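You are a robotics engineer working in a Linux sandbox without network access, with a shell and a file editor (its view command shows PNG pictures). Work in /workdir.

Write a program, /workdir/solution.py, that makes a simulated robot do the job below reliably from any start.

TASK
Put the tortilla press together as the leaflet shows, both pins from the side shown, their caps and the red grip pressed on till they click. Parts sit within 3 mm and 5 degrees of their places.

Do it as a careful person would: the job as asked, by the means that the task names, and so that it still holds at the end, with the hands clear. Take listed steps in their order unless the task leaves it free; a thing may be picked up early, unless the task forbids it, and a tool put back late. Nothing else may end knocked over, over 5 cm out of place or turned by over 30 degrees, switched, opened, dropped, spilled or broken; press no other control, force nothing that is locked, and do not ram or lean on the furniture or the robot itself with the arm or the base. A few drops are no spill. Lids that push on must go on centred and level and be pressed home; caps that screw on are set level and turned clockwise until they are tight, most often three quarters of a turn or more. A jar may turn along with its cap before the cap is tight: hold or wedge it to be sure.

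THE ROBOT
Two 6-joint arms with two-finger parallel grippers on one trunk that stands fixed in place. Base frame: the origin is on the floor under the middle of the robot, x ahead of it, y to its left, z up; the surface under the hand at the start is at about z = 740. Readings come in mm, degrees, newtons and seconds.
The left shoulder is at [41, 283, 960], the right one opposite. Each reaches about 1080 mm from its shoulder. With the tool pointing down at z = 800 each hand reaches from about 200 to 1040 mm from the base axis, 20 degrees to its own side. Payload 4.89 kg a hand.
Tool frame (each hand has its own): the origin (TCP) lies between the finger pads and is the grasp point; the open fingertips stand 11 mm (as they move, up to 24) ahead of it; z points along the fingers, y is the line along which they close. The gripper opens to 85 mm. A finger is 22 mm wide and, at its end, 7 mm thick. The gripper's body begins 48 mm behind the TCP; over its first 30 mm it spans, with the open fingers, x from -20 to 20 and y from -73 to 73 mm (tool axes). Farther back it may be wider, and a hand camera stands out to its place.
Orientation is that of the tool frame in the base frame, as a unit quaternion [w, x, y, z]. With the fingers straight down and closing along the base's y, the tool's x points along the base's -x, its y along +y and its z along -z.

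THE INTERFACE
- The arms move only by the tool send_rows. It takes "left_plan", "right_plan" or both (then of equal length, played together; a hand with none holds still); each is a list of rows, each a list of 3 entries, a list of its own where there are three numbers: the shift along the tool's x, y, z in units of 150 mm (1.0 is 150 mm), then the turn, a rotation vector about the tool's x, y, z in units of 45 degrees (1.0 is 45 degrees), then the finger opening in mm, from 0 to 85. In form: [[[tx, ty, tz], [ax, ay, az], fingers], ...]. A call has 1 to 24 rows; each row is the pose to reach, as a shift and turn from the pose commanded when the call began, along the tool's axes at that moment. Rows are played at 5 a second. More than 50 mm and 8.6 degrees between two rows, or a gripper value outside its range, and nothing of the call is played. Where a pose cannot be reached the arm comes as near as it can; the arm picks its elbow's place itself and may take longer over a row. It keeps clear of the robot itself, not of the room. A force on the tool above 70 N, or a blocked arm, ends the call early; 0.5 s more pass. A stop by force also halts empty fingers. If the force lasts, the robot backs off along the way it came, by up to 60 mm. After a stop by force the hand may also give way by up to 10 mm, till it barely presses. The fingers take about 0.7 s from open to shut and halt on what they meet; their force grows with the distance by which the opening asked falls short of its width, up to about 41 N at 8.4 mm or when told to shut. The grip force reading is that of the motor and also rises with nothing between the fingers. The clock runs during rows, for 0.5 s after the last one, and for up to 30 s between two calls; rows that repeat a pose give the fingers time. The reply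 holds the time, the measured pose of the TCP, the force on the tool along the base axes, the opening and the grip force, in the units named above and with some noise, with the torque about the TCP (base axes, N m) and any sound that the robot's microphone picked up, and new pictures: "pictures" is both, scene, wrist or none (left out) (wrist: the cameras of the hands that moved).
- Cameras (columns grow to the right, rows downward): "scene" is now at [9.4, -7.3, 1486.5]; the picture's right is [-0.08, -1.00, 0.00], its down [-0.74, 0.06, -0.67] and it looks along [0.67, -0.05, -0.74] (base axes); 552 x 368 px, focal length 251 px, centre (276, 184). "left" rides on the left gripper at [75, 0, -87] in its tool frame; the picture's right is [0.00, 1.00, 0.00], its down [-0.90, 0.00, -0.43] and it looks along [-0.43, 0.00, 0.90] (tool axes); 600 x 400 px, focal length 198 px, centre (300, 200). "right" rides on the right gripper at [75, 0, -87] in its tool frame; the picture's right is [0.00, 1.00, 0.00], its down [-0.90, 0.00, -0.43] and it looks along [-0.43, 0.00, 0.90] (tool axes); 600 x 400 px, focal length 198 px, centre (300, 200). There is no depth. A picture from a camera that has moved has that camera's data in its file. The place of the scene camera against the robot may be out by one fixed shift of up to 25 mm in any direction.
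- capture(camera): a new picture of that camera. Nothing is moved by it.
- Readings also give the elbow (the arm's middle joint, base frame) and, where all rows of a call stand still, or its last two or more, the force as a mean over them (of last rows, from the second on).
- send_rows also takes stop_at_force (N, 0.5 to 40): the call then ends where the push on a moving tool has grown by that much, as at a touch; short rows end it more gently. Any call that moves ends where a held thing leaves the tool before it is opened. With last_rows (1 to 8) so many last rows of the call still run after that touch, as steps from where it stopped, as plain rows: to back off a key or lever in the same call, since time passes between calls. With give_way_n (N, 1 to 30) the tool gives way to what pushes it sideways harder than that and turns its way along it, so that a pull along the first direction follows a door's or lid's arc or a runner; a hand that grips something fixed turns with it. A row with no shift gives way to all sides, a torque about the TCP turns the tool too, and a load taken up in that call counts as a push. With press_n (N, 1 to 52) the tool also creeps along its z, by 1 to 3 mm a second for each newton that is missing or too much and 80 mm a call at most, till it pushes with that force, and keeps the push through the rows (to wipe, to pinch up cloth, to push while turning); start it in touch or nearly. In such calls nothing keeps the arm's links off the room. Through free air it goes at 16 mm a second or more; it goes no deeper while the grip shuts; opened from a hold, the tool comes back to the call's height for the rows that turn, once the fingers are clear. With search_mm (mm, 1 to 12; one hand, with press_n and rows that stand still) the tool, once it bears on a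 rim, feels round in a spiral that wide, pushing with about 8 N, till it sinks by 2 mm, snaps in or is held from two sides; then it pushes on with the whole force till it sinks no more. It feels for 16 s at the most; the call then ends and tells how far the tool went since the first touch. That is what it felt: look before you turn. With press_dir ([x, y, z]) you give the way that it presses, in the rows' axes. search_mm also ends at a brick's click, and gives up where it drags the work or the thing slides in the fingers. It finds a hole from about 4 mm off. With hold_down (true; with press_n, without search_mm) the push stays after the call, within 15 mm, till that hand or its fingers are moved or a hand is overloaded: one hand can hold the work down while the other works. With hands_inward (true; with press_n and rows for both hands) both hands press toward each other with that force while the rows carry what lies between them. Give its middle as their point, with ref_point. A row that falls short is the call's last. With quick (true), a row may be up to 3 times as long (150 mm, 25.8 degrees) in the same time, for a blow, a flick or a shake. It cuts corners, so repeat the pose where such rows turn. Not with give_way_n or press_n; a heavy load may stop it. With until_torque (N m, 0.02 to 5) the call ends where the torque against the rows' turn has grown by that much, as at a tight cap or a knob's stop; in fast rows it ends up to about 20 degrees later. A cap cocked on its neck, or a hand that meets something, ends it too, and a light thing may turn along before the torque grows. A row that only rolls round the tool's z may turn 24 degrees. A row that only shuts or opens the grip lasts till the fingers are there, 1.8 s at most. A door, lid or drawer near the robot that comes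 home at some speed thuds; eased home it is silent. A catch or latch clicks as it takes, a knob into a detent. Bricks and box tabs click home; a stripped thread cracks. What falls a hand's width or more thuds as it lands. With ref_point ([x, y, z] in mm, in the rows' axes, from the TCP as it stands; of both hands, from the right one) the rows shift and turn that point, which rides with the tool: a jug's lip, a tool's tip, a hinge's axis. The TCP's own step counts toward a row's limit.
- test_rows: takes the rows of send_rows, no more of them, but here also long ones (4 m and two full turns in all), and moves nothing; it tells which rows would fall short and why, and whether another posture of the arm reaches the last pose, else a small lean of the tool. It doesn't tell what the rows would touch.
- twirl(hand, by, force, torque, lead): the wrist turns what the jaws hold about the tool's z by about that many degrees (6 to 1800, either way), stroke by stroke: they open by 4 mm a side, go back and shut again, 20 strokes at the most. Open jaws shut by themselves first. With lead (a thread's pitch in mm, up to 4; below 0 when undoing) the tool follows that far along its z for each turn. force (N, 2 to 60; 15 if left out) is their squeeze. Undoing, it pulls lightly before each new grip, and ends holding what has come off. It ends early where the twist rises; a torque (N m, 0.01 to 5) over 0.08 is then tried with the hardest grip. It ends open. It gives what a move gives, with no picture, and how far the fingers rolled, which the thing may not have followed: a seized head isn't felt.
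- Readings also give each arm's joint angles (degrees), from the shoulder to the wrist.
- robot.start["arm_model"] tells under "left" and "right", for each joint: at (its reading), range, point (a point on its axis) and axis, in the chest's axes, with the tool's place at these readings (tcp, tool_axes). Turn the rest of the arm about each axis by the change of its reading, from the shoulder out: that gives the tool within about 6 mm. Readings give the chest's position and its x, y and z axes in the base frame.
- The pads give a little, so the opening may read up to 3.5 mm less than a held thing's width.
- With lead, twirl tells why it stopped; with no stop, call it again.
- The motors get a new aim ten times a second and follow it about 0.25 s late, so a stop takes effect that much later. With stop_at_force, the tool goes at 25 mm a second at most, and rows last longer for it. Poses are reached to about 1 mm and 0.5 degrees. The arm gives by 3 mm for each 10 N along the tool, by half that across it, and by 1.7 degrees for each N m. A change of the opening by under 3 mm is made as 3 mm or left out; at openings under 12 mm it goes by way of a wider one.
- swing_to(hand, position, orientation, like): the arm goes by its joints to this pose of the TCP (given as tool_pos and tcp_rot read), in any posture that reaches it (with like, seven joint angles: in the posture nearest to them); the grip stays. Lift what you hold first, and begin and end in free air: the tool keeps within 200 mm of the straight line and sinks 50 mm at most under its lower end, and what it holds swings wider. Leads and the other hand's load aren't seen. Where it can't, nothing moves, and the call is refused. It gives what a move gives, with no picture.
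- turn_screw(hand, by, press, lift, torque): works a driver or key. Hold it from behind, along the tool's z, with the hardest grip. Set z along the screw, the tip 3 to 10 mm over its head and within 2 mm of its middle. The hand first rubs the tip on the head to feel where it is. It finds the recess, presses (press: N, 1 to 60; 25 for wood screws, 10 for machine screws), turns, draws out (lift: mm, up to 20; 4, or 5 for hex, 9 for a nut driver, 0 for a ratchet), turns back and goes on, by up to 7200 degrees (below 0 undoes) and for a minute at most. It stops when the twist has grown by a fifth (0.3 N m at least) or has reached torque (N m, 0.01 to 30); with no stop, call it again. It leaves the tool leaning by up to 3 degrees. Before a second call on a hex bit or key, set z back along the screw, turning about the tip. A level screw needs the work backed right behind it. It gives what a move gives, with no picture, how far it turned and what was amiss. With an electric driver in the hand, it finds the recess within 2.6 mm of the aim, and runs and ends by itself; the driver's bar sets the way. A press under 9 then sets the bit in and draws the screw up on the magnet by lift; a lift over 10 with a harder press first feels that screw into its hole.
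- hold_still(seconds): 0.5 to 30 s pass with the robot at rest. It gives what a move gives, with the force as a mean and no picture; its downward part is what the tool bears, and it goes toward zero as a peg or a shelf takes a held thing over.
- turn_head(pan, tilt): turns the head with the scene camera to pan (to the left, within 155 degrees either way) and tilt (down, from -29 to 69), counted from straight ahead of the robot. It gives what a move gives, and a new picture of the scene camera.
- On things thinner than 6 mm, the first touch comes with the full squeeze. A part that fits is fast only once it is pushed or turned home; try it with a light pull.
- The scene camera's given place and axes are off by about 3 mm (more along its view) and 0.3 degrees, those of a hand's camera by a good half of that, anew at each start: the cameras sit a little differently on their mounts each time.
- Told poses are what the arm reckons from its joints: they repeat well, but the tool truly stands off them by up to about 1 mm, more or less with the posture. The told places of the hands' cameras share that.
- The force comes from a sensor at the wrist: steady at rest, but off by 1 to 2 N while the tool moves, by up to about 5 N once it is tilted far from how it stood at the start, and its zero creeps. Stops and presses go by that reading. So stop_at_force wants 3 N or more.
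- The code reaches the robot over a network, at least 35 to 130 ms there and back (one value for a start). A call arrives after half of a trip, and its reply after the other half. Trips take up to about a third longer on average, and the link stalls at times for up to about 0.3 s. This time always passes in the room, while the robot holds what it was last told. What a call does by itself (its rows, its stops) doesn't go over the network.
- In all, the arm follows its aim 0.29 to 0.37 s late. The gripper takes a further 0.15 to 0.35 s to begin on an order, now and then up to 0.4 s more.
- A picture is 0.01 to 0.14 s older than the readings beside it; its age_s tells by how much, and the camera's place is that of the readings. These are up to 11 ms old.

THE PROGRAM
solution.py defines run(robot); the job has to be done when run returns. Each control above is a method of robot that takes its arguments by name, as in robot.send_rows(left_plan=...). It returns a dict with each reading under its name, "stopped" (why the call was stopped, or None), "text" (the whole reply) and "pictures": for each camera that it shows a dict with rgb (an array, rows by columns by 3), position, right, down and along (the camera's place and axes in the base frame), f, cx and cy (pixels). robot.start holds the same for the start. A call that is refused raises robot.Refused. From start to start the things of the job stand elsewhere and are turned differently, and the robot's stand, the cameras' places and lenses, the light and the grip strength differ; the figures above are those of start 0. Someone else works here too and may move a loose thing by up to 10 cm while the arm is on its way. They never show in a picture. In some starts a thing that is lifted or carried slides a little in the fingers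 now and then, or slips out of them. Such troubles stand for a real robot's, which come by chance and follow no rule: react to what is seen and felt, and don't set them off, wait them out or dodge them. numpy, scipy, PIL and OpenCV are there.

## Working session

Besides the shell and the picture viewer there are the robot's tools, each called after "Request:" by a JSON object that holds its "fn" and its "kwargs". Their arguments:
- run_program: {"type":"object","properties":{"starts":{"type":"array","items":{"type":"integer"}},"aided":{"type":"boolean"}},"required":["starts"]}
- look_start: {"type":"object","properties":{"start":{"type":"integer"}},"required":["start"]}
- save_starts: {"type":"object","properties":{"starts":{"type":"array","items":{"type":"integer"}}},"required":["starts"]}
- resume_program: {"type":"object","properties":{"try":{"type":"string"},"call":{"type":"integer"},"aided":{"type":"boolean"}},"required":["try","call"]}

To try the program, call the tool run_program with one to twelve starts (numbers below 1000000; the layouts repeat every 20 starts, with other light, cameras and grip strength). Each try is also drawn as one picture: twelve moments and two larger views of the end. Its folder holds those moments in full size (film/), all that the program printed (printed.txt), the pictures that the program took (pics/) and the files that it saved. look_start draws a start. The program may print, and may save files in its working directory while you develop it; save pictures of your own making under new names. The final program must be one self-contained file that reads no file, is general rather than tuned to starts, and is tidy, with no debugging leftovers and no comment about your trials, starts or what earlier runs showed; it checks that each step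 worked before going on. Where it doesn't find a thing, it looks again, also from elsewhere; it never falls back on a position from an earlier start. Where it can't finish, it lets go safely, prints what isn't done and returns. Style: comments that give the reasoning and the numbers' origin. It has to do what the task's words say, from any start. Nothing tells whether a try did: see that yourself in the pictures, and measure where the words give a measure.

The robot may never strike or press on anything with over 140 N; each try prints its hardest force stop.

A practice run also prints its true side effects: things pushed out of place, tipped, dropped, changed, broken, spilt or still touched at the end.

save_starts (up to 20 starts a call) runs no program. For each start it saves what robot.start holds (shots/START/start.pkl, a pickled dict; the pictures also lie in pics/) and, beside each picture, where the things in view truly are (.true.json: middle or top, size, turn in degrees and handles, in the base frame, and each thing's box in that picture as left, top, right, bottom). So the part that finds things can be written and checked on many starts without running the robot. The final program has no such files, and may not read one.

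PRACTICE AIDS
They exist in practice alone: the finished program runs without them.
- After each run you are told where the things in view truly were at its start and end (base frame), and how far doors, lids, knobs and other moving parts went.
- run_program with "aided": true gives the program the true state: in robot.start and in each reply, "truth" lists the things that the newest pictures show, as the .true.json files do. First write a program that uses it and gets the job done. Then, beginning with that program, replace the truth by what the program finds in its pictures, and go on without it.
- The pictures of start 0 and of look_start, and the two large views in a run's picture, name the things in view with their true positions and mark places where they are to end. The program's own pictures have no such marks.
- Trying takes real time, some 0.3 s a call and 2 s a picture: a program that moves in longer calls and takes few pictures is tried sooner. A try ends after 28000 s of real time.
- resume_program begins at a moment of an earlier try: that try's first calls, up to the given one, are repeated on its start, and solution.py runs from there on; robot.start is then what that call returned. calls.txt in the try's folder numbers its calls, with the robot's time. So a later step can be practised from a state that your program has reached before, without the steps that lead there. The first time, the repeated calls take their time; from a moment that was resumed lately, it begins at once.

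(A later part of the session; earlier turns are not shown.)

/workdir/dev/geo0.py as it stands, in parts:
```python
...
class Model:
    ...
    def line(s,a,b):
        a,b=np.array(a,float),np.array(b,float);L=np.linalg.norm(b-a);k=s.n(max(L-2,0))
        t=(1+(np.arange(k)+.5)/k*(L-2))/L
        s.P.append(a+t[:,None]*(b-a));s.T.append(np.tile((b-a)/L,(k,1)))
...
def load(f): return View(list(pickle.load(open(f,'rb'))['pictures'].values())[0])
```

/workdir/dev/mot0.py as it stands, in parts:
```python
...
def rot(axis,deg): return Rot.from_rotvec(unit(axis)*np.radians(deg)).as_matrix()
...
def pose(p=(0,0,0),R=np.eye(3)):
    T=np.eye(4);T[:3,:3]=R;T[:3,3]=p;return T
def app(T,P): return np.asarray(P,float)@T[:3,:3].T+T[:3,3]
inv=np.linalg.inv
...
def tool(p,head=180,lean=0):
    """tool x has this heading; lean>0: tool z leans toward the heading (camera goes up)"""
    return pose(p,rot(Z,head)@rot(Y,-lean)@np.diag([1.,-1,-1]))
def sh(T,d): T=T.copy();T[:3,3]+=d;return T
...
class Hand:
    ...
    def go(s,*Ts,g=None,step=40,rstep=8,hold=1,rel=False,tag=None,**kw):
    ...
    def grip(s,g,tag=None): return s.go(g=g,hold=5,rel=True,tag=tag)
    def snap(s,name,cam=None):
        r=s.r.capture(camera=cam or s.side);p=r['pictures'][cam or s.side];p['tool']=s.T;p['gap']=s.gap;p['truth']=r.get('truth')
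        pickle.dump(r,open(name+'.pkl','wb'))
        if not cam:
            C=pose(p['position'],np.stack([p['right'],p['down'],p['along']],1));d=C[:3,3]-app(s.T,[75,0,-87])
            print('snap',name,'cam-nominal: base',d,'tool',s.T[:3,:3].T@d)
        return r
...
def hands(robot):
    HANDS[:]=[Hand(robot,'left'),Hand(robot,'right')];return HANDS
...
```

```bash
cd /workdir; cat dev/fit2.py; cat dev/fitdims.py; cat solution.py | tail -80; cat tmp/mont.py
```

```text
from fitdims import *
def base(P,cnt):
    m=Model(cnt);w=P['w'];g=P['g'];top=P['top'];bot=P['bot']
    m.cyl((0,0),2,P['R'],bot,top)
    m.box(-w,w,P['t0'],-78,bot,top);m.box(-w,w,78,P['t1'],bot,top)
    for y,z in((P['y0'],P['z0']),(P['y1'],P['z1'])):
        for a,b in((-w,-g),(g,w)):
            m.cyl((y,z),0,P['r'],a,b,0,180)
            m.box(a,b,y-P['r'],y+P['r'],top,z,False)
            for x in(a,b):
                for e in(-1,1): m.line((x,y+e*P['r'],top),(x,y+e*P['r'],z))
                m.ring((x,y,z),0,P['hr'])
    m.box(-g,g,P['wa0'],P['wa1'],top,P['wz0'])
    m.box(-g,g,P['wb0'],P['wb1'],P['sz'],P['wz1'])
    m.box(-g,g,P['sy0'],P['wb0'],top,P['sz'])
    return m
def plate(P,cnt):
    m=Model(cnt);h=P['pw']
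    m.cyl((0,0),2,P['pR'],0,P['pt'])
    m.prism([(P['pa'],P['pt']),(P['pa'],P['paz']),(P['pb'],P['ph']),(P['pc'],P['ph']),(P['pd'],P['pdz']),(P['pd'],P['pt'])],0,-h,h)
    m.cyl((P['pey'],P['pez']),0,P['per'],-P['pew'],P['pew'])
    for x in(-1,1):m.ring((x*P['pew'],P['pey'],P['pez']),0,P['phr'])
    return m
def lever(P,cnt):
    m=Model(cnt)
    m.cyl((0,0),0,P['lr'],-P['lew'],P['lew'])
    for x in(-1,1):m.ring((x*P['lew'],0,0),0,P['lhr'])
    m.box(-P['lw'],P['lw'],-P['ll'],-6,P['lz0'],P['lz1'])
    m.cyl((P['lsz'],0),1,P['lsr'],-P['lL'],-P['ll'])
    return m
def hexa(af): return [(af/np.sqrt(3)*np.cos(a),af/np.sqrt(3)*np.sin(a)) for a in np.radians(np.arange(6)*60)]
def pin(P,cnt):
    m=Model(cnt)
    m.prism(hexa(P['naf']),0,0,P['nh']);m.cyl((0,0),0,P['nr'],-P['nl'],0)
    return m
def grip(P,cnt):
    m=Model(cnt);m.prism(hexa(P['gaf']),0,-P['gl']/2,P['gl']/2-3);m.prism(hexa(P['gaf2']),0,P['gl']/2-3,P['gl']/2);return m
def cap(P,cnt):
    m=Model(cnt);m.prism(hexa(P['caf']),0,-P['cl']/2,P['cl']/2-2);m.prism(hexa(P['caf2']),0,P['cl']/2-2,P['cl']/2);return m
D='../runs/004_start0/'
P=pickle.load(open('P0.pkl','rb'));P.update(Rf=0,Rk=0,R=83,bot=17,wa0=-113.5,wa1=-110,wz0=33,wb0=111,wb1=114.5,wz1=57,sz=48,sy0=88)
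P.update(px=719.2,py=227.4,pz=740,pang=17,pR=83,pt=4,pw=6,pa=-93,paz=15,pb=-20,ph=27,pc=62,pd=81,pdz=9,pey=-100,pez=9,per=9,pew=11,phr=4.5)
P.update(lx=614.4,ly=-219,lz=762,la=-19,lr=10,lew=11,lhr=4.5,lw=7.5,ll=165,lz0=-7,lz1=7,lsz=0,lsr=6,lL=215)
P.update(n0x=785,n0y=-274.8,n0z=755,n0a=-99,n1x=835,n1y=-281.8,n1z=755,n1a=-99,naf=16,nh=17,nr=3,nl=55)
P.update(gx=785,gy=-377,gz=751.5,ga=147,gaf=23,gaf2=19,gl=70,cx=548,cy=320,cz=748,ca=114,caf=16,caf2=13,cl=17)
def ps(k,a='a'): return lambda P:pose((P[k+'x'],P[k+'y'],P[k+'z']),rot(Z,P[k+a]))
V=lambda n,r,c:[(load(D+n+'%d.pkl'%i),c) for i in r]
ob=(base,ps('b'),V('b',range(12),'R'));ol=(lever,ps('l'),V('l',range(5),'R'));on=[(pin,ps('n%d'%i),V('p',range(4),'R')) for i in(0,1)];og=(grip,ps('g'),V('g',range(3),'R'))
op=(plate,ps('p','ang'),V('t',range(4),'L'));oc=(cap,ps('c'),V('c',range(3),'L'))
P=fit([ob],P,['R'+k for k in 'xyzabc']+'R bx by ba top bot w g t0 t1 y0 z0 y1 z1 r hr wa0 wa1 wz0 wb0 wb1 wz1 sz sy0'.split(),iters=((3,1.5),(2,1),(2,1)))
P=fit([ol],P,'lx ly lz la lr lew lhr lw ll lz0 lz1 lsz lsr lL'.split())
P=fit(on,P,'n0x n0y n0z n0a n1x n1y n1z n1a naf nh nr nl'.split())
P=fit([og],P,'gx gy gz ga gaf gaf2 gl'.split())
P=fit([op],P,['L'+k for k in 'xyzabc']+'px py pang pR pt pw pa paz pb ph pc pd pdz pey pez per pew phr'.split(),prior={**{'L'+k:(0,1.5) for k in 'xyz'},**{'L'+k:(0,.2) for k in 'abc'},'pa':(-93,1)})
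P=fit([oc],P,'cx cy cz ca caf caf2 cl'.split())
pickle.dump(P,open('P1.pkl','wb'))
draw([ob,ol,on[0],og,oc],P,'../tmp/a.png',crop=(240,150,360,250),sc=4,sel=[2,5,7,10,14,15,18,19,21,22,24,26])
draw([op],P,'../tmp/b.png',crop=(180,100,420,290),sc=3,cols=2)
from geo0 import *
from scipy.optimize import least_squares
def fit(objs,P,free,prior={},iters=((6,4),(4,2.5),(3,1.5),(2,1),(2,1)),gmin=5):
    """objs: list of (build(P,counts)->Model, pose(P)->T, [(view,camname)])"""
    cnt=[b(P,None).counts for b,_,_ in objs]
    def cam(P,v,c): return v.T@dpose(np.array([P[c+k] for k in('x','y','z','a','b','c')]))
    def pts(P,m,T,v,c):
        C=inv(cam(P,v,c))@T;eye=inv(C)[:3,3];p,t=m.edges(eye);return C,eye,p,t
    def pr(P,v,c,Q): return proj(Q,v.f*(1+P[c+'f']/100),v.c,P[c+'k']/100)
    for rng,sig in iters:
        obs=[]
        for j,(b,ps,vs) in enumerate(objs):
            m=b(P,cnt[j]);T=ps(P)
            for v,c in vs:
                C,eye,p,t=pts(P,m,T,v,c);Q=app(C,p);uv=pr(P,v,c,Q);d=pr(P,v,c,app(C,p+.1*t))-uv
                ok=~m.hidden(eye,p)&~grip_mask(uv)&(uv>5).all(1)&(uv<(595,395)).all(1)&(Q[:,2]>20)&(np.linalg.norm(d,axis=1)>.03*v.f/Q[:,2])
                idx=np.where(ok)[0];n=unit(np.c_[-d[idx,1],d[idx,0]])
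                off,g=search(v.img,uv[idx],n,rng,sig);k=g>gmin
                obs.append((j,v,c,idx[k],n[k],(uv[idx]+off[:,None]*n)[k],np.sqrt(np.minimum(g[k]/20,1))))
        def res(x):
            Q=dict(P);Q.update(zip(free,x));ms=[(b(Q,cnt[j]),ps(Q)) for j,(b,ps,_) in enumerate(objs)];r=[]
            for j,v,c,idx,n,tg,w in obs:
                C,eye,p,t=pts(Q,*ms[j],v,c);r.append(w*(((pr(Q,v,c,app(C,p[idx]))-tg)*n).sum(1)))
            return np.concatenate(r+[[0.3*(Q[k]-m)/s for k,(m,s) in prior.items()]])
        r=least_squares(res,[P[k] for k in free],loss='cauchy',f_scale=.4*max(1,sig/1.5),max_nfev=6,diff_step=None)
        P.update(zip(free,r.x))
    print('n',len(r.fun),'mad',np.median(np.abs(r.fun)))
    print({k:round(float(P[k]),2) for k in free})
    return P
def draw(objs,P,out,crop=(220,140,380,260),sc=3,cols=4,gam=.6,sel=None):
    tiles=[]
    for b,ps,vs in objs:
        m=b(P,None);T=ps(P)
        for v,c in vs:
            C=inv(v.T@dpose(np.array([P[c+k] for k in('x','y','z','a','b','c')])))@T;eye=inv(C)[:3,3];p,t=m.edges(eye)
            p=p[~m.hidden(eye,p)];uv=proj(app(C,p),v.f*(1+P[c+'f']/100),v.c,P[c+'k']/100)
            im=(255*(v.rgb[crop[1]:crop[3],crop[0]:crop[2]]/255.)**gam).astype('u1');im=cv2.resize(im,None,fx=sc,fy=sc,interpolation=cv2.INTER_CUBIC)
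            for q in (uv-crop[:2]+.5)*sc-.5: cv2.circle(im,(int(q[0]*8),int(q[1]*8)),6,(0,255,255),-1,cv2.LINE_AA,3)
            tiles.append(im[::-1,::-1])
    if sel: tiles=[tiles[i] for i in sel]
    while len(tiles)%cols:tiles.append(tiles[0]*0)
    cv2.imwrite(out,np.vstack([np.hstack(tiles[i:i+cols]) for i in range(0,len(tiles),cols)])[...,::-1])
def base(P,cnt):
    m=Model(cnt);w=P['w'];g=P['g'];top=P['top'];bot=P['bot']
    m.cyl((0,0),2,P['R'],bot,top)
    m.box(-w,w,P['t0'],-78,bot,top);m.box(-w,w,78,P['t1'],bot,top)
    for y,z in((P['y0'],P['z0']),(P['y1'],P['z1'])):
        for a,b in((-w,-g),(g,w)):
            m.cyl((y,z),0,P['r'],a,b,0,180)
            m.box(a,b,y-P['r'],y+P['r'],top,z,False)
            for x in(a,b):
                for e in(-1,1): m.line((x,y+e*P['r'],top),(x,y+e*P['r'],z))
                m.ring((x,y,z),0,P['hr'])
    return m
if __name__=='__main__':
    D='../runs/004_start0/'
    P={c+k:0. for c in 'RL' for k in 'xyzabcfk'}
    P.update(bx=723,by=-45,bz=740,ba=-83,R=83,top=21,bot=14,w=21.3,g=11.5,t0=-115,t1=115,y0=-100,z0=32,y1=100,z1=57,r=11,hr=4.5)
    objs=[(base,lambda P:pose((P['bx'],P['by'],P['bz']),rot(Z,P['ba'])),[(load(D+'b%d.pkl'%i),'R') for i in range(12)])]
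    P=fit(objs,P,['R'+k for k in 'xyzabc']+'bx by ba top bot w g t0 t1 y0 z0 y1 z1 r hr'.split())
    P=fit(objs,P,['R'+k for k in 'xyzabcfk']+'R bx by ba top bot w g t0 t1 y0 z0 y1 z1 r hr'.split(),iters=((2,1),(2,1)))
    pickle.dump(P,open('P0.pkl','wb'))
    draw(objs,P,'../tmp/a.png',crop=(250,150,350,260),sc=4.5,sel=[2,3,4,5,6,7,9,10])
        s.r=robot;s.side=side;s.read(robot.start);s.g=85;s.cmd=s.T
    def read(s,r):
        q=r[s.side+'_tcp_rot'];s.T=pose(r[s.side+'_tool_pos'],Rot.from_quat(q[1:]+q[:1]).as_matrix())
        s.F=np.array(r[s.side+'_ft_force']);s.M=np.array(r[s.side+'_torque']);s.gap=r[s.side+'_finger_gap'];s.gf=r[s.side+'_grip_force'];s.j=r[s.side+'_joint angles']
    def path(s,Ts,step,rstep,T0):
        out=[];A=T0
        for B in Ts:
            w=rv(A[:3,:3].T@B[:3,:3]);d=B[:3,3]-A[:3,3]
            n=max(1,int(np.ceil(max(np.linalg.norm(d)/step,np.linalg.norm(w)/rstep))))
            out+=[pose(A[:3,3]+d*k/n,A[:3,:3]@Rot.from_rotvec(np.radians(w)*k/n).as_matrix()) for k in range(1,n+1)];A=B
        return out
    def rows(s,T0,Ts):
        return [[list((inv(T0)@T)[:3,3]/150),list(rv(inv(T0)@T)/45),float(s.g)] for T in Ts]
    def go(s,*Ts,g=None,step=40,rstep=8,hold=1,rel=False,tag=None,**kw):
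        if g is not None:s.g=g
        T0=s.cmd if rel else s.T
        P=s.path(Ts or [T0],step,rstep,T0);P+=[P[-1]]*hold
        while P:
            ch,P=P[:24],P[24:]
            r=s.r.send_rows(**{s.side+'_plan':s.rows(T0,ch)},**kw);T0=s.cmd=ch[-1]
            for h in HANDS:h.read(r)
            if r['stopped']: s.cmd=s.T;break
        e=inv(s.cmd)@s.T
        extra=[l for l in r['text'].split('\n') if not l.startswith(('left_','right_','chest','head pan','clock')) and 'joints allow' not in l]
        if tag or r['stopped'] or extra: print(tag,s.side,'p',s.T[:3,3],'err',s.T[:3,3]-s.cmd[:3,3],rv(e),'F',s.F,'M',s.M,'gap',s.gap,s.gf,r['stopped'],extra)
        s.last=r
        return r
    def grip(s,g,tag=None): return s.go(g=g,hold=5,rel=True,tag=tag)
    def snap(s,name,cam=None):
        r=s.r.capture(camera=cam or s.side);p=r['pictures'][cam or s.side];p['tool']=s.T;p['gap']=s.gap;p['truth']=r.get('truth')
        pickle.dump(r,open(name+'.pkl','wb'))
        if not cam:
            C=pose(p['position'],np.stack([p['right'],p['down'],p['along']],1));d=C[:3,3]-app(s.T,[75,0,-87])
            print('snap',name,'cam-nominal: base',d,'tool',s.T[:3,:3].T@d)
        return r
HANDS=[]
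def hands(robot):
    HANDS[:]=[Hand(robot,'left'),Hand(robot,'right')];return HANDS
def both(TL,TR,step=40,rstep=8,hold=1,rel=True,tag=None,**kw):
    L,R=HANDS;T0=[h.cmd if rel else h.T for h in HANDS]
    P=[h.path([T],step,rstep,t0) for h,T,t0 in zip(HANDS,(TL,TR),T0)];n=max(map(len,P))+hold
    P=[p+[p[-1]]*(n-len(p)) for p in P]
    r=L.r.send_rows(left_plan=L.rows(T0[0],P[0]),right_plan=R.rows(T0[1],P[1]),**kw)
    for h,p in zip(HANDS,P): h.read(r);h.cmd=h.T if r['stopped'] else p[-1]
    extra=[l for l in r['text'].split('\n') if not l.startswith(('left_','right_','chest','head pan','clock')) and 'joints allow' not in l]
    print(tag,*[f'{h.side} p {h.T[:3,3]} err {h.T[:3,3]-h.cmd[:3,3]} F {h.F} M {h.M} gap {h.gap} |' for h in HANDS],r['stopped'],extra)
    return r
def tr(h,name,near):
    r=h.r.capture(camera=h.side)
    ts=[t for t in r['truth'] if t['name']==name]
    return min(ts,key=lambda t:np.linalg.norm(np.array(t['centre'])-near))
def run(robot):
    L,R=hands(robot)
    k=dict(rel=True)
    B=pose([722.3,-45.1,740],rot(Z,-82.58));ex=B[:3,0];ey=B[:3,1]
    R.cmd=sh(R.cmd,-ex*2.4)
    R.go(sh(R.cmd,ex*2.5),g=0,hold=2,**k)
    R.grip(26,'open');R.go(sh(R.cmd,[0,0,50]),**k)
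    back=lambda x,y,z,l=50:B@tool([x,y,z],180,l)@pose([-11,0,-24])
    def cap(y,z,C,n):
        R.go(back(60,y,z+40),g=0,**k);R.go(back(50,y,z),step=10,**k)
        R.go(back(38.5,y,z),step=2,tag='back',**k)
        g=tool([4,0,0],0,0)@pose([0,0,-17.5])
        L.go(sh(C@g,[-60,0,150]),g=30,**k);L.go(sh(C@g,[0,0,30]),**k)
        L.go(C@g,step=5,**k);L.grip(0,'grip');L.go(sh(L.cmd,[0,0,80]),**k)
        G=B@pose([-33-8.5-25,y,z],rot(Z,180))@g
        L.go(sh(G,[-0,20,50]),**k);L.go(G,step=10,tag='pre',**k);L.snap(n+'0');R.snap(n+'1')
        t=tr(L,'pin cap',L.T[:3,3]);e=app(inv(B),t['centre'])-[-66.5,y,z];print(t,e)
        e[np.abs(e)<.8]=0
        L.go(sh(G,ex*22-B[:3,:3]@e),step=3,**k)
        for i in range(40):
            f=-L.F@ex
            r=both(sh(L.cmd,ex*1),sh(R.cmd,-ex*(1 if f>4 else 0)),step=1,hold=2,tag='push%d %.1f'%(i,(R.T[:3,3]-L.T[:3,3])@ex))
            if 'click' in r['text'] or r['stopped'] or f>38:break
        L.snap(n+'2');R.snap(n+'3')
        d=-L.F@ex*.33
        both(sh(L.cmd,-ex*d),sh(R.cmd,ex*d),step=2,hold=2,tag='relax')
        L.grip(26);R.go(sh(R.cmd,ex*10),sh(R.cmd,ex*30+[0,0,60]),**k);L.go(sh(L.cmd,[0,0,60]),**k);L.snap(n+'4');R.snap(n+'5')
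        print(tr(L,'pin cap',L.T[:3,3]))
    cap(-99,33,pose([548,320,748],rot(Z,114)),'c')
import sys,pickle,numpy as np,cv2
def load(f):
    r=pickle.load(open(f,'rb')); return list(r['pictures'].values())[0]
def mont(d,names,out,crop=(150,80,450,300),sc=2,cols=3,gam=1.0):
    T=[]
    for n in names:
        im=load(f'{d}/{n}.pkl')['rgb'][crop[1]:crop[3],crop[0]:crop[2]][::-1,::-1]
        im=(255*(im/255.)**gam).astype('u1')
        im=cv2.resize(im,None,fx=sc,fy=sc,interpolation=cv2.INTER_CUBIC)
        cv2.putText(im,n,(5,25),0,0.8,(255,0,0),2);T.append(im)
    while len(T)%cols:T.append(T[0]*0)
    cv2.imwrite(out,np.vstack([np.hstack(T[i:i+cols]) for i in range(0,len(T),cols)])[...,::-1])
```

View /workdir/start0/pics/000_scene.png

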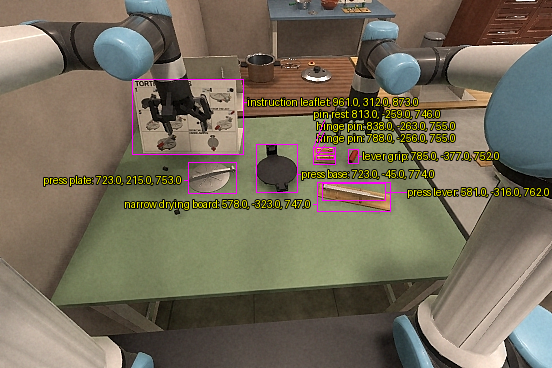

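```bash
cd /workdir; ls runs/004_start0 runs/010_start0 runs/007_start0; ls shots/0 shots/0/pics; cat shots/0/pics/000_scene.true.json | head -80; cat tmp/leaf.py; python -c "
import pickle
s=pickle.load(open('shots/0/start.pkl','rb'))
print(s.keys()); print(s['text']); print(s['arm_model'])
"
```

```text
runs/004_start0:
b0.pkl
b1.pkl
b10.pkl
b11.pkl
b2.pkl
b3.pkl
b4.pkl
b5.pkl
b6.pkl
b7.pkl
b8.pkl
b9.pkl
c0.pkl
c1.pkl
c2.pkl
calls.txt
film
film.png
g0.pkl
g1.pkl
g2.pkl
l0.pkl
l1.pkl
l2.pkl
l3.pkl
l4.pkl
p0.pkl
p1.pkl
p2.pkl
p3.pkl
pics
printed.txt
solution.py
t0.pkl
t1.pkl
t2.pkl
t3.pkl

runs/007_start0:
calls.txt
film
film.png
m0.pkl
m2.pkl
n0.pkl
n2.pkl
n3.pkl
n4.pkl
n5.pkl
n6.pkl
pics
printed.txt
solution.py

runs/010_start0:
c0.pkl
c1.pkl
c2.pkl
c3.pkl
c4.pkl
c5.pkl
calls.txt
film
film.png
pics
printed.txt
solution.py
shots/0:
pics
start.pkl

shots/0/pics:
000_left.json
000_left.png
000_left.true.json
000_right.json
000_right.png
000_right.true.json
000_scene.json
000_scene.png
000_scene.true.json
{"time_s": 0.0, "things": [{"name": "press base", "centre": [723.0, -45.0, 774.0], "size": [166.0, 230.0, 68.0], "yaw": -83.0, "tilt": 0, "foot_top_z": [740.0, 808.0], "box": [256, 144, 297, 192]}, {"name": "press plate", "centre": [723.0, 215.0, 753.0], "size": [166.0, 192.0, 27.0], "yaw": 17.0, "tilt": 0, "foot_top_z": [740.0, 767.0], "box": [188, 162, 236, 193]}, {"name": "press lever", "centre": [581.0, -316.0, 762.0], "size": [22.0, 20.0, 225.0], "yaw": -19.0, "tilt": 90, "foot_top_z": [752.0, 772.0], "box": [322, 183, 385, 200]}, {"name": "hinge pin", "centre": [788.0, -256.0, 755.0], "size": [16.0, 18.0, 72.0], "yaw": -99.0, "tilt": 90, "foot_top_z": [747.0, 763.0], "box": [316, 155, 334, 159]}, {"name": "hinge pin", "centre": [838.0, -263.0, 755.0], "size": [16.0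, 18.0, 72.0], "yaw": -99.0, "tilt": 90, "foot_top_z": [747.0, 763.0], "box": [316, 147, 333, 152]}, {"name": "lever grip", "centre": [785.0, -377.0, 752.0], "size": [23.0, 27.0, 70.0], "yaw": 147.0, "tilt": 90, "foot_top_z": [740.0, 763.0], "box": [348, 149, 358, 163]}, {"name": "pin cap", "centre": [548.0, 320.0, 748.0], "size": [16.0, 18.0, 17.0], "yaw": 114.0, "tilt": 90, "foot_top_z": [740.0, 756.0]}, {"name": "pin cap", "centre": [773.0, 411.0, 748.0], "size": [16.0, 18.0, 17.0], "yaw": 65.0, "tilt": 90, "foot_top_z": [740.0, 756.0]}, {"name": "narrow drying board", "centre": [578.0, -323.0, 747.0], "size": [260.0, 75.0, 15.0], "yaw": -109.0, "tilt": 0, "foot_top_z": [740.0, 755.0], "box": [317, 182, 390, 211]}, {"name": "pin rest", "centre": [813.0, -259.0, 746.0], "size": [90.0, 100.0, 12.0], "yaw": -99.0, "tilt": 0, "foot_top_z": [740.0, 752.0], "box": [313, 147, 335, 164]}, {"name": "instruction leaflet", "centre": [961.0, 312.0, 873.0], "size": [420.0, 193.0, 265.0], "yaw": -95.0, "tilt": 0, "foot_top_z": [740.0, 1005.0], "box": [132, 79, 243, 154]}]}import json,pickle,numpy as np,cv2
tiles=[]
for s in range(20):
    st=pickle.load(open(f'shots/{s}/start.pkl','rb'))
    th=None
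    for c in ['scene','left','right']:
        for t in json.load(open(f'shots/{s}/pics/000_{c}.true.json'))['things']:
            if 'leaflet' in t['name']: th=t
    if th is None: continue
    y=np.radians(th['yaw']); ex=np.array([np.cos(y),np.sin(y),0]); ey=np.array([-np.sin(y),np.cos(y),0])
    c=np.array(th['centre'])-ey*29
    up=ey*np.sin(np.radians(27))+np.array([0,0,np.cos(np.radians(27))])
    u,v=np.meshgrid(np.arange(-220,220,1.),np.arange(160,-160,-1.))
    P=c+u[...,None]*ex+v[...,None]*up
    row=[]
    for cam in ['left']:
        p=st['pictures'][cam]; d=P-p['position']; z=d@p['along']
        mx=(p['cx']+p['f']*(d@p['right'])/z).astype('f4'); my=(p['cy']+p['f']*(d@p['down'])/z).astype('f4')
        im=cv2.remap(p['rgb'],mx,my,cv2.INTER_CUBIC)[140:]
        im=np.clip(im*1.4,0,255).astype('u1')
        cv2.putText(im,str(s),(5,25),0,0.8,(255,0,0),2); row.append(im)
    tiles.append(np.hstack(row))
while len(tiles)%4: tiles.append(tiles[0]*0)
cv2.imwrite('tmp/a.png',np.vstack([np.hstack(tiles[i:i+4]) for i in range(0,len(tiles),4)])[...,::-1])
dict_keys(['stopped', 'text', 'clock', 'left_tool_pos', 'left_tcp_rot', 'left_ft_force', 'left_torque', 'left_finger_gap', 'left_grip_force', 'left_joint angles', 'left_elbow', 'right_tool_pos', 'right_tcp_rot', 'right_ft_force', 'right_torque', 'right_finger_gap', 'right_grip_force', 'right_joint angles', 'right_elbow', 'chest position', 'chest axes', 'head pan, tilt', 'pictures', 'arm_model'])
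clock: 0.0
left_tool_pos: [593.6, 210.3, 1062.7]
left_tcp_rot: [0.0, 0.0, 1.0, 0.0]
left_ft_force: [0.0, 0.0, 0.0]
left_torque: [0.0, 0.0, 0.0]
left_finger_gap: 85.0
left_grip_force: 0.1
left_joint angles: [7.9, 9.8, 0.0, 91.1, 100.9, 90.0, 7.9]
left_elbow: [131.0, 403.0, 1378.8]
right_tool_pos: [636.3, -281.0, 993.2]
right_tcp_rot: [0.0, 0.0, 1.0, 0.0]
right_ft_force: [0.0, 0.0, 0.0]
right_torque: [0.0, 0.0, 0.0]
right_finger_gap: 85.0
right_grip_force: 0.0
right_joint angles: [0.5, 15.0, 0.0, 95.2, 110.2, 90.0, 0.5]
right_elbow: [169.9, -412.1, 1371.1]
chest position: [0.1, 0.0, 960.0]
chest axes: [[1.0, 0.0, 0.0], [0.0, 1.0, 0.0], [0.0, 0.0, 1.0]]
head pan, tilt: [-4.3, 47.9]
{'left': {'at': [7.93, 9.81, 0.0, 91.07, 100.89, 89.99, 7.92], 'range': [[-170.0, 170.0], [-95.0, 112.0], [0.0, 0.0], [2.0, 164.0], [-66.0, 273.0], [-170.0, 170.0], [-175.0, 175.0]], 'point': [[60.0, 420.0, 0.0], [41.0, 283.3, 0.0], [41.0, 283.3, 0.0], [130.8, 403.1, 418.8], [512.1, 349.9, 344.8], [494.5, 224.2, 344.8], [593.6, 210.3, 244.8]], 'axis': [[0.0, 0.0, -1.0], [0.138, 0.9904, 0.0], [0.0, 0.0, 0.0], [0.138, 0.9904, 0.0], [-0.138, -0.9904, 0.0], [0.9904, -0.138, 0.0001], [-0.0001, 0.0002, 1.0]], 'slides': [False, False, False, False, False, False, False], 'tcp': [593.6, 210.3, 102.7], 'tool_axes': [[-1.0, 0.0001, -0.0001], [0.0001, 1.0, -0.0002], [0.0001, -0.0002, -1.0]]}, 'right': {'at': [0.5, 14.98, 0.0, 95.21, 110.2, 90.02, 0.53], 'range': [[-170.0, 170.0], [-95.0, 112.0], [0.0, 0.0], [2.0, 164.0], [-66.0, 273.0], [-170.0, 170.0], [-175.0, 175.0]], 'point': [[60.0, -420.0, 0.0], [58.8, -282.0, 0.0], [58.8, -282.0, 0.0], [169.8, -412.0, 410.6], [537.7, -408.8, 275.3], [536.6, -281.8, 275.3], [636.6, -281.0, 175.3]], 'axis': [[0.0, 0.0, 1.0], [-0.0088, 1.0, 0.0], [0.0, 0.0, 0.0], [-0.0088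, 1.0, 0.0], [0.0088, -1.0, 0.0], [-1.0, -0.0088, -0.0003], [0.0003, -0.0003, -1.0]], 'slides': [False, False, False, False, False, False, False], 'tcp': [636.7, -281.0, 33.3], 'tool_axes': [[-1.0, 0.0005, -0.0003], [0.0005, 1.0, -0.0003], [0.0003, -0.0003, -1.0]]}}
```

View /workdir/start0/pics/000_left.png

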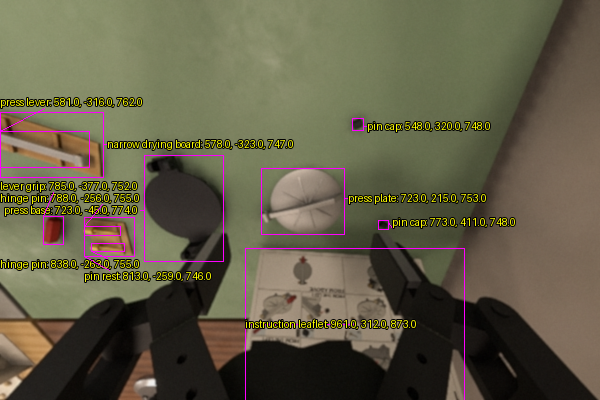

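View /workdir/start0/pics/000_right.png

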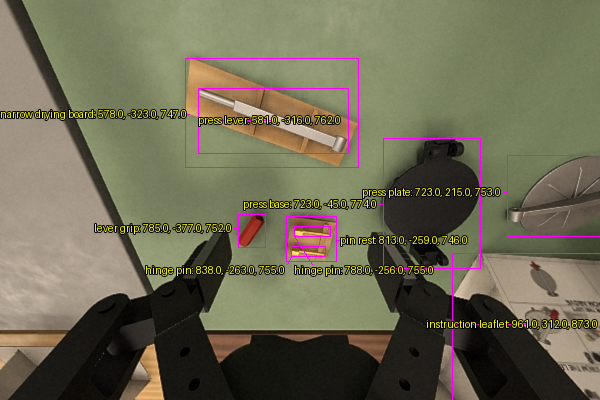

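```bash
cd /workdir; tail -5 runs/010_start0/calls.txt; tail -8 runs/010_start0/printed.txt | cut -c1-330; python - <<'E'
import json,numpy as np,cv2,pickle
T=[]
for s in range(20):
    th={}
    for c in ['scene','left','right']:
        for t in json.load(open(f'shots/{s}/pics/000_{c}.true.json'))['things']: th[(t['name'],tuple(t['centre']))]=t
    st=pickle.load(open(f'shots/{s}/start.pkl','rb'));p=st['pictures']['scene']
    k=4;x,y=np.meshgrid(np.arange(1100,200,-k),np.arange(620,-620,-k),indexing='ij')
    d=np.dstack([x,y,0*x+740])-p['position'];z=d@p['along']
    im=cv2.remap(p['rgb'],(p['cx']-.5+p['f']*(d@p['right'])/z).astype('f4'),(p['cy']-.5+p['f']*(d@p['down'])/z).astype('f4'),cv2.INTER_LINEAR)
    for t in th.values():
        a=np.radians(t['yaw']);ex=np.array([np.cos(a),np.sin(a)]);ey=np.array([-ex[1],ex[0]]);sx,sy,sz=t['size']
        if t['name']=='press lever': sy=sz
        elif t['tilt']==90: sx=sz
        c=np.array(t['centre'][:2]);P=np.array([c+i*sx/2*ex+j*sy/2*ey for i,j in((1,1),(1,-1),(-1,-1),(-1,1))])
        f=lambda P:np.c_[(620-P[:,1])/k,(1100-P[:,0])/k].round().astype(int)
        cv2.polylines(im,[f(P)],True,(255,255,0),1)
        if t['name']=='press base': cv2.circle(im,tuple(f((c+100*ey)[None])[0].tolist()),3,(255,0,0),-1)
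    for xx in (400,600,800): cv2.line(im,(150,(1100-xx)//k),(160,(1100-xx)//k),(0,0,255),1)
    cv2.putText(im,str(s),(5,215),0,0.7,(255,0,0),2);T.append(im)
cv2.imwrite('tmp/a.png',np.vstack([np.hstack(T[i:i+5]) for i in range(0,20,5)])[...,::-1])
E
```

```text
107 177.9 s send_rows
108 179.2 s send_rows
109 179.3 s capture
110 179.4 s capture
111 179.5 s capture
push26 99.0 left p [619.4 -23.7 786. ] err [-1.95 12.87 -0.5 ] F [-12.7  38.6   7.5] M [ 0.56  0.2  -0.08] gap 16.0 | right p [ 633.6 -120.9  781. ] err [  2.76 -11.49   1.  ] F [  1.8 -32.3   4. ] M [-0.56 -0.14  0.08] gap 0.0 | None ['heard: snap']
push27 98.2 left p [619.4 -24.1 785.7] err [-2.08 13.46 -0.8 ] F [-11.8  41.6   6.6] M [ 0.54  0.21 -0.07] gap 16.0 | right p [ 633.6 -120.9  781.1] err [  2.89 -12.49   1.1 ] F [  1.3 -34.2   4. ] M [-0.56 -0.15  0.08] gap 0.0 | None []
snap c2 cam-nominal: base [-0.62 -0.15 -0.63] tool [-0.08 -0.63  0.63]
snap c3 cam-nominal: base [ 0.73 -1.14  1.68] tool [ 0.48  0.57 -2.02]
relax left p [619.2 -23.6 785.3] err [-0.46 -0.04 -1.2 ] F [-2.7  0.7 -1.8] M [ 0.16  0.1  -0.07] gap 16.0 | right p [ 633.2 -122.4  778.8] err [ 0.67  0.01 -1.2 ] F [0.7 0.9 3.1] M [-0.38 -0.01  0.13] gap 0.0 | None []
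snap c4 cam-nominal: base [-0.34 -0.04 -0.91] tool [ 0.01 -0.34  0.92]
snap c5 cam-nominal: base [ 1.19 -1.28  1.7 ] tool [ 0.39  1.01 -2.18]
{'name': 'pin cap', 'centre': [620.0, -27.0, 773.0], 'size': [16.0, 18.0, 17.0], 'yaw': -172.0, 'tilt': 89, 'foot_top_z': [761.0, 785.0]}
```

View /workdir/tmp/a.png

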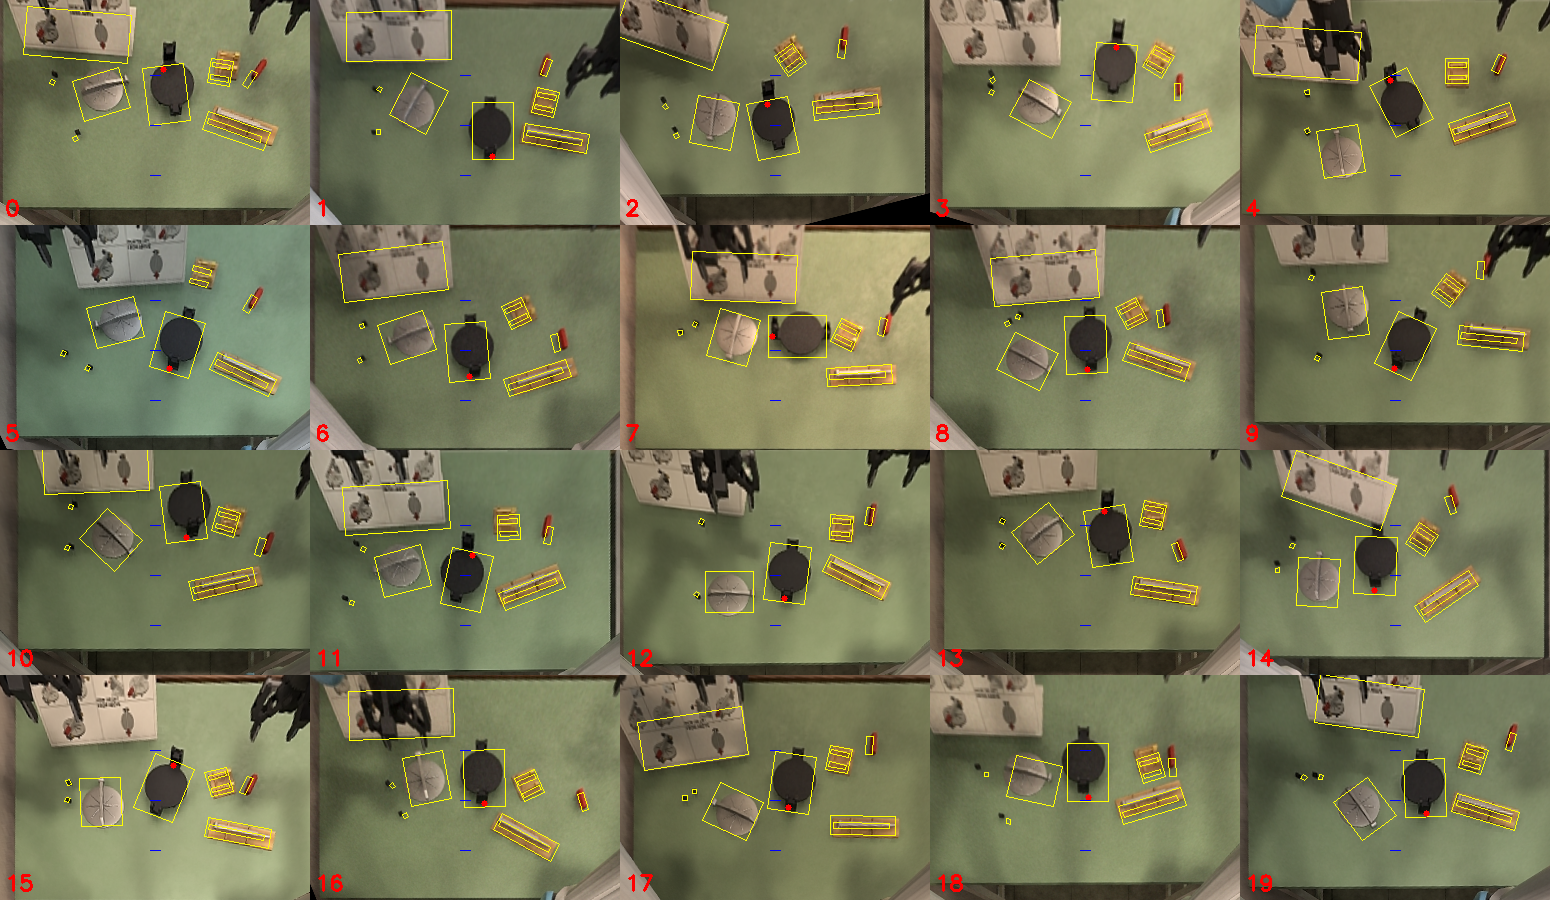

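```bash
cd /workdir; cat > tmp/exp.py <<'E'
def tr(h,name,near):
    r=h.r.capture(camera=h.side)
    ts=[t for t in r['truth'] if t['name']==name]
    return min(ts,key=lambda t:np.linalg.norm(np.array(t['centre'])-near)) if ts else None
def run(robot):
    L,R=hands(robot)
    k=dict(rel=True)
    B=pose([722.3,-45.1,740],rot(Z,-82.58));ex=B[:3,0];ey=B[:3,1]
    L.go(sh(L.cmd,[0,0,60]),g=85,**k);R.go(sh(R.cmd,[0,0,60]),g=40,**k)
    L.go(tool([600,200,900]),**k)
    V=pose([614.9,-219.6,762],rot(Z,-19.25))
    g=tool([0,-87,0],270,0)@pose([0,0,-18])
    R.go(sh(V@g,[0,0,110]),**k);R.snap('v0');R.go(sh(V@g,[0,0,25]),**k);R.go(V@g,step=5,**k);R.snap('v1')
    R.grip(0,'grip');R.go(sh(R.cmd,[0,0,90]),hold=3,tag='lifted',**k)
    G=B@pose([0,101,57])@g
    R.go(sh(G,[0,0,60]),**k);R.go(sh(G,[0,0,28]),step=10,**k)
    L.go(B@tool([-110,101,130],180,0),**k);L.go(B@tool([-100,101,90],180,0),tag='obs',**k)
    R.snap('v2');L.snap('v3')
    t=tr(R,'press lever',R.T[:3,3]);print(t,app(inv(B),t['centre']))
    R.go(sh(G,[0,0,-3]),step=3,stop_at_force=4,tag='set',**k)
    print(app(inv(G),R.T[:3,3]))
    R.grip(30,'open');R.go(sh(R.cmd,[0,0,70]),**k);R.snap('v4');L.snap('v5')
    t=tr(R,'press lever',R.T[:3,3]);print(t,app(inv(B),t['centre']))
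    # pin 2
    import pickle
    N=pose([835.2,-282.0,755],rot(Z,-99))
    gp=tool([12,0,0],180,0)@pose([0,0,-18])
    R.go(sh(N@gp,[0,0,100]),g=32,**k);R.snap('w0');R.go(sh(N@gp,[0,0,25]),**k);R.go(N@gp,step=5,**k);R.snap('w1')
    R.grip(0,'grip');R.go(sh(R.cmd,[0,0,80]),**k)
    G=lambda x:B@pose([x,101,57])@gp
    R.go(sh(G(22+55+12),[0,0,40]),**k);R.go(G(22+55+12),step=10,**k);R.snap('w2');L.snap('w3')
    t=tr(R,'hinge pin',R.T[:3,3]);print(t,app(inv(B),t['centre']))
    for x in (77,72,66,60,45,35,28,24,22): R.go(G(x),step=2,hold=2,tag='x%d'%x,stop_at_force=8,**k)
    R.snap('w4');L.snap('w5')
    R.grip(28,'open');R.go(sh(R.cmd,[0,0,50]),**k)
E
cat dev/mot0.py tmp/exp.py > solution.py; python -c "
import pickle
P=pickle.load(open('dev/P1.pkl','rb'));print({k:round(float(v),2) for k,v in P.items()})"
```

```text
{'Rx': 0.16, 'Ry': -1.7, 'Rz': 0.26, 'Ra': -0.19, 'Rb': 0.03, 'Rc': -0.09, 'Rf': 0.0, 'Rk': 0.0, 'Lx': -1.06, 'Ly': -2.31, 'Lz': 0.89, 'La': -0.09, 'Lb': 0.18, 'Lc': -0.1, 'Lf': 0.0, 'Lk': 0.0, 'bx': 722.69, 'by': -45.96, 'bz': 740.0, 'ba': -82.58, 'R': 82.67, 'top': 23.96, 'bot': 18.78, 'w': 21.76, 'g': 11.92, 't0': -114.28, 't1': 115.7, 'y0': -99.02, 'z0': 34.22, 'y1': 101.12, 'z1': 58.16, 'r': 10.8, 'hr': 4.45, 'wa0': -113.43, 'wa1': -111.44, 'wz0': 32.52, 'wb0': 109.2, 'wb1': 115.58, 'wz1': 56.26, 'sz': 48.0, 'sy0': 88.71, 'px': 718.69, 'py': 227.57, 'pz': 740.0, 'pang': 17.03, 'pR': 82.83, 'pt': 2.29, 'pw': 5.07, 'pa': -74.12, 'paz': 16.36, 'pb': -20.5, 'ph': 24.18, 'pc': 60.26, 'pd': 82.49, 'pdz': 8.99, 'pey': -99.32, 'pez': 8.55, 'per': 9.59, 'pew': 10.93, 'phr': 4.6, 'lx': 615.9, 'ly': -220.41, 'lz': 763.11, 'la': -19.25, 'lr': 9.87, 'lew': 10.48, 'lhr': 4.5, 'lw': 7.24, 'll': 164.01, 'lz0': -6.21, 'lz1': 6.32, 'lsz': -0.14, 'lsr': 6.0, 'lL': 212.95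, 'n0x': 786.36, 'n0y': -277.27, 'n0z': 757.81, 'n0a': -98.75, 'n1x': 835.73, 'n1y': -284.05, 'n1z': 756.59, 'n1a': -99.21, 'naf': 15.78, 'nh': 15.03, 'nr': 1.59, 'nl': 54.5, 'gx': 786.01, 'gy': -378.43, 'gz': 753.32, 'ga': 146.44, 'gaf': 22.93, 'gaf2': 17.21, 'gl': 69.79, 'cx': 546.89, 'cy': 320.46, 'cz': 746.72, 'ca': 113.83, 'caf': 16.12, 'caf2': 12.64, 'cl': 17.94}
```

Request:
{"fn": "resume_program", "kwargs": {"try": "010_start0", "call": 111, "aided": true}}

```text
start 0: the program ran to its end; ended at 251 s after 48 calls; force stops 0; side effects: none; picture: runs/011_start0/film.png
truly, at the start (base frame, mm): press base middle [723.0, -45.0, 774.0], turned -83.0 degrees; press plate middle [723.0, 215.0, 753.0], turned 17.0 degrees; press lever middle [581.0, -316.0, 762.0], turned -19.0 degrees; hinge pin middle [788.0, -256.0, 755.0], turned -99.0 degrees; hinge pin middle [838.0, -263.0, 755.0], turned -99.0 degrees; lever grip middle [785.0, -377.0, 752.0], turned 147.0 degrees; pin cap middle [548.0, 320.0, 748.0], turned 114.0 degrees; pin cap middle [773.0, 411.0, 748.0], turned 65.0 degrees; narrow drying board middle [578.0, -323.0, 747.0], turned -109.0 degrees; pin rest middle [813.0, -259.0, 746.0], turned -99.0 degrees; instruction leaflet middle [961.0, 312.0, 873.0], turned -95.0 degrees
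truly, at the end (base frame, mm): press base middle [723.0, -45.0, 774.0], turned -83.0 degrees; press plate middle [710.0, -50.0, 776.0], turned -85.0 degrees; press lever middle [721.0, -45.0, 797.0], turned -82.0 degrees; hinge pin middle [624.0, -59.0, 773.0], turned -170.0 degrees; hinge pin middle [823.0, -39.0, 797.0], turned -169.0 degrees; pin cap middle [615.0, 10.0, 748.0], turned 93.0 degrees; pin rest middle [813.0, -259.0, 746.0], turned -99.0 degrees; instruction leaflet middle [961.0, 312.0, 873.0], turned -95.0 degrees; narrow drying board middle [579.0, -323.0, 747.0], turned -109.0 degrees
 0.09 0.04] F [ 0.4 -0.6 -1. ] M [0.09 0.04 0.  ] gap 18.3 40.7 None []
x72 right p [ 833.2 -115.5  814.9] err [-0.1  -0.15 -0.1 ] [0.08 0.09 0.04] F [ 0.  -0.2 -1.1] M [ 0.04 -0.01 -0.01] gap 18.3 40.5 None []
x66 right p [ 832.3 -110.   814.6] err [-0.23 -0.6  -0.4 ] [0.08 0.09 0.04] F [ 0.  -0.8 -1.1] M [ 0.11 -0.02 -0.01] gap 18.3 40.8 None []
x60 right p [ 831.9 -103.5  814.4] err [ 0.15 -0.05 -0.6 ] [0.08 0.09 0.04] F [ 0.2 -0.4 -0.5] M [0.08 0.02 0.01] gap 17.9 40.7 None []
x45 right p [830.  -88.9 814.9] err [ 0.18 -0.32 -0.1 ] [0.16 0.01 0.04] F [ 0.2 -0.9 -1.1] M [0.14 0.07 0.  ] gap 17.9 40.3 None []
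x35 right p [828.5 -79.1 814.3] err [-0.02 -0.44 -0.7 ] [0.14 0.33 0.04] F [-0.4 -1.9 -0.6] M [ 0.18 -0.05  0.07] gap 17.9 40.8 None []
x28 right p [828.2 -74.9 814.1] err [0. 0. 0.] [ 0.  0. -0.] F [-0.7 -0.9 -1.7] M [ 0.11 -0.09  0.03] gap 17.9 40.8 stopped in row 6 (right hand): the force on the tool changed by as much as was asked (hand on the other arm); the commanded pose now lies on the row's line, as far along as the tool got ["stopped in row 6 (right hand): the force on the tool changed by as much as was asked (hand on the other arm); the commanded pose now lies on the row's line, as far along as the tool got"]
x24 right p [827.6 -71.5 814.1] err [0. 0. 0.] [-0.  0.  0.] F [-0.7 -0.8 -0.8] M [ 0.09 -0.12  0.  ] gap 17.9 41.1 stopped in row 6 (right hand): the force on the tool changed by as much as was asked (hand on the other arm); the commanded pose now lies on the row's line, as far along as the tool got ["stopped in row 6 (right hand): the force on the tool changed by as much as was asked (hand on the other arm); the commanded pose now lies on the row's line, as far along as the tool got"]
x22 right p [827.  -69.1 814.4] err [0. 0. 0.] [-0.  0. -0.] F [ 0.4 -0.2 -0.8] M [0.01 0.03 0.  ] gap 17.9 41.2 stopped in row 5 (right hand): the force on the tool changed by as much as was asked (hand on the other arm); the commanded pose now lies on the row's line, as far along as the tool got ["stopped in row 5 (right hand): the force on the tool changed by as much as was asked (hand on the other arm); the commanded pose now lies on the row's line, as far along as the tool got"]
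snap w4 cam-nominal: base [ 0.8  -1.32  1.71] tool [-1.38  0.62 -1.74]
snap w5 cam-nominal: base [-0.71 -0.35 -0.75] tool [-0.22 -0.76  0.75]
open right p [827.1 -69.3 814.5] err [ 0.1 -0.2  0.1] [-0.  0. -0.] F [ 0.2 -0.1 -0.4] M [ 0.03  0.01 -0.01] gap 28.5 0.1 None []
```

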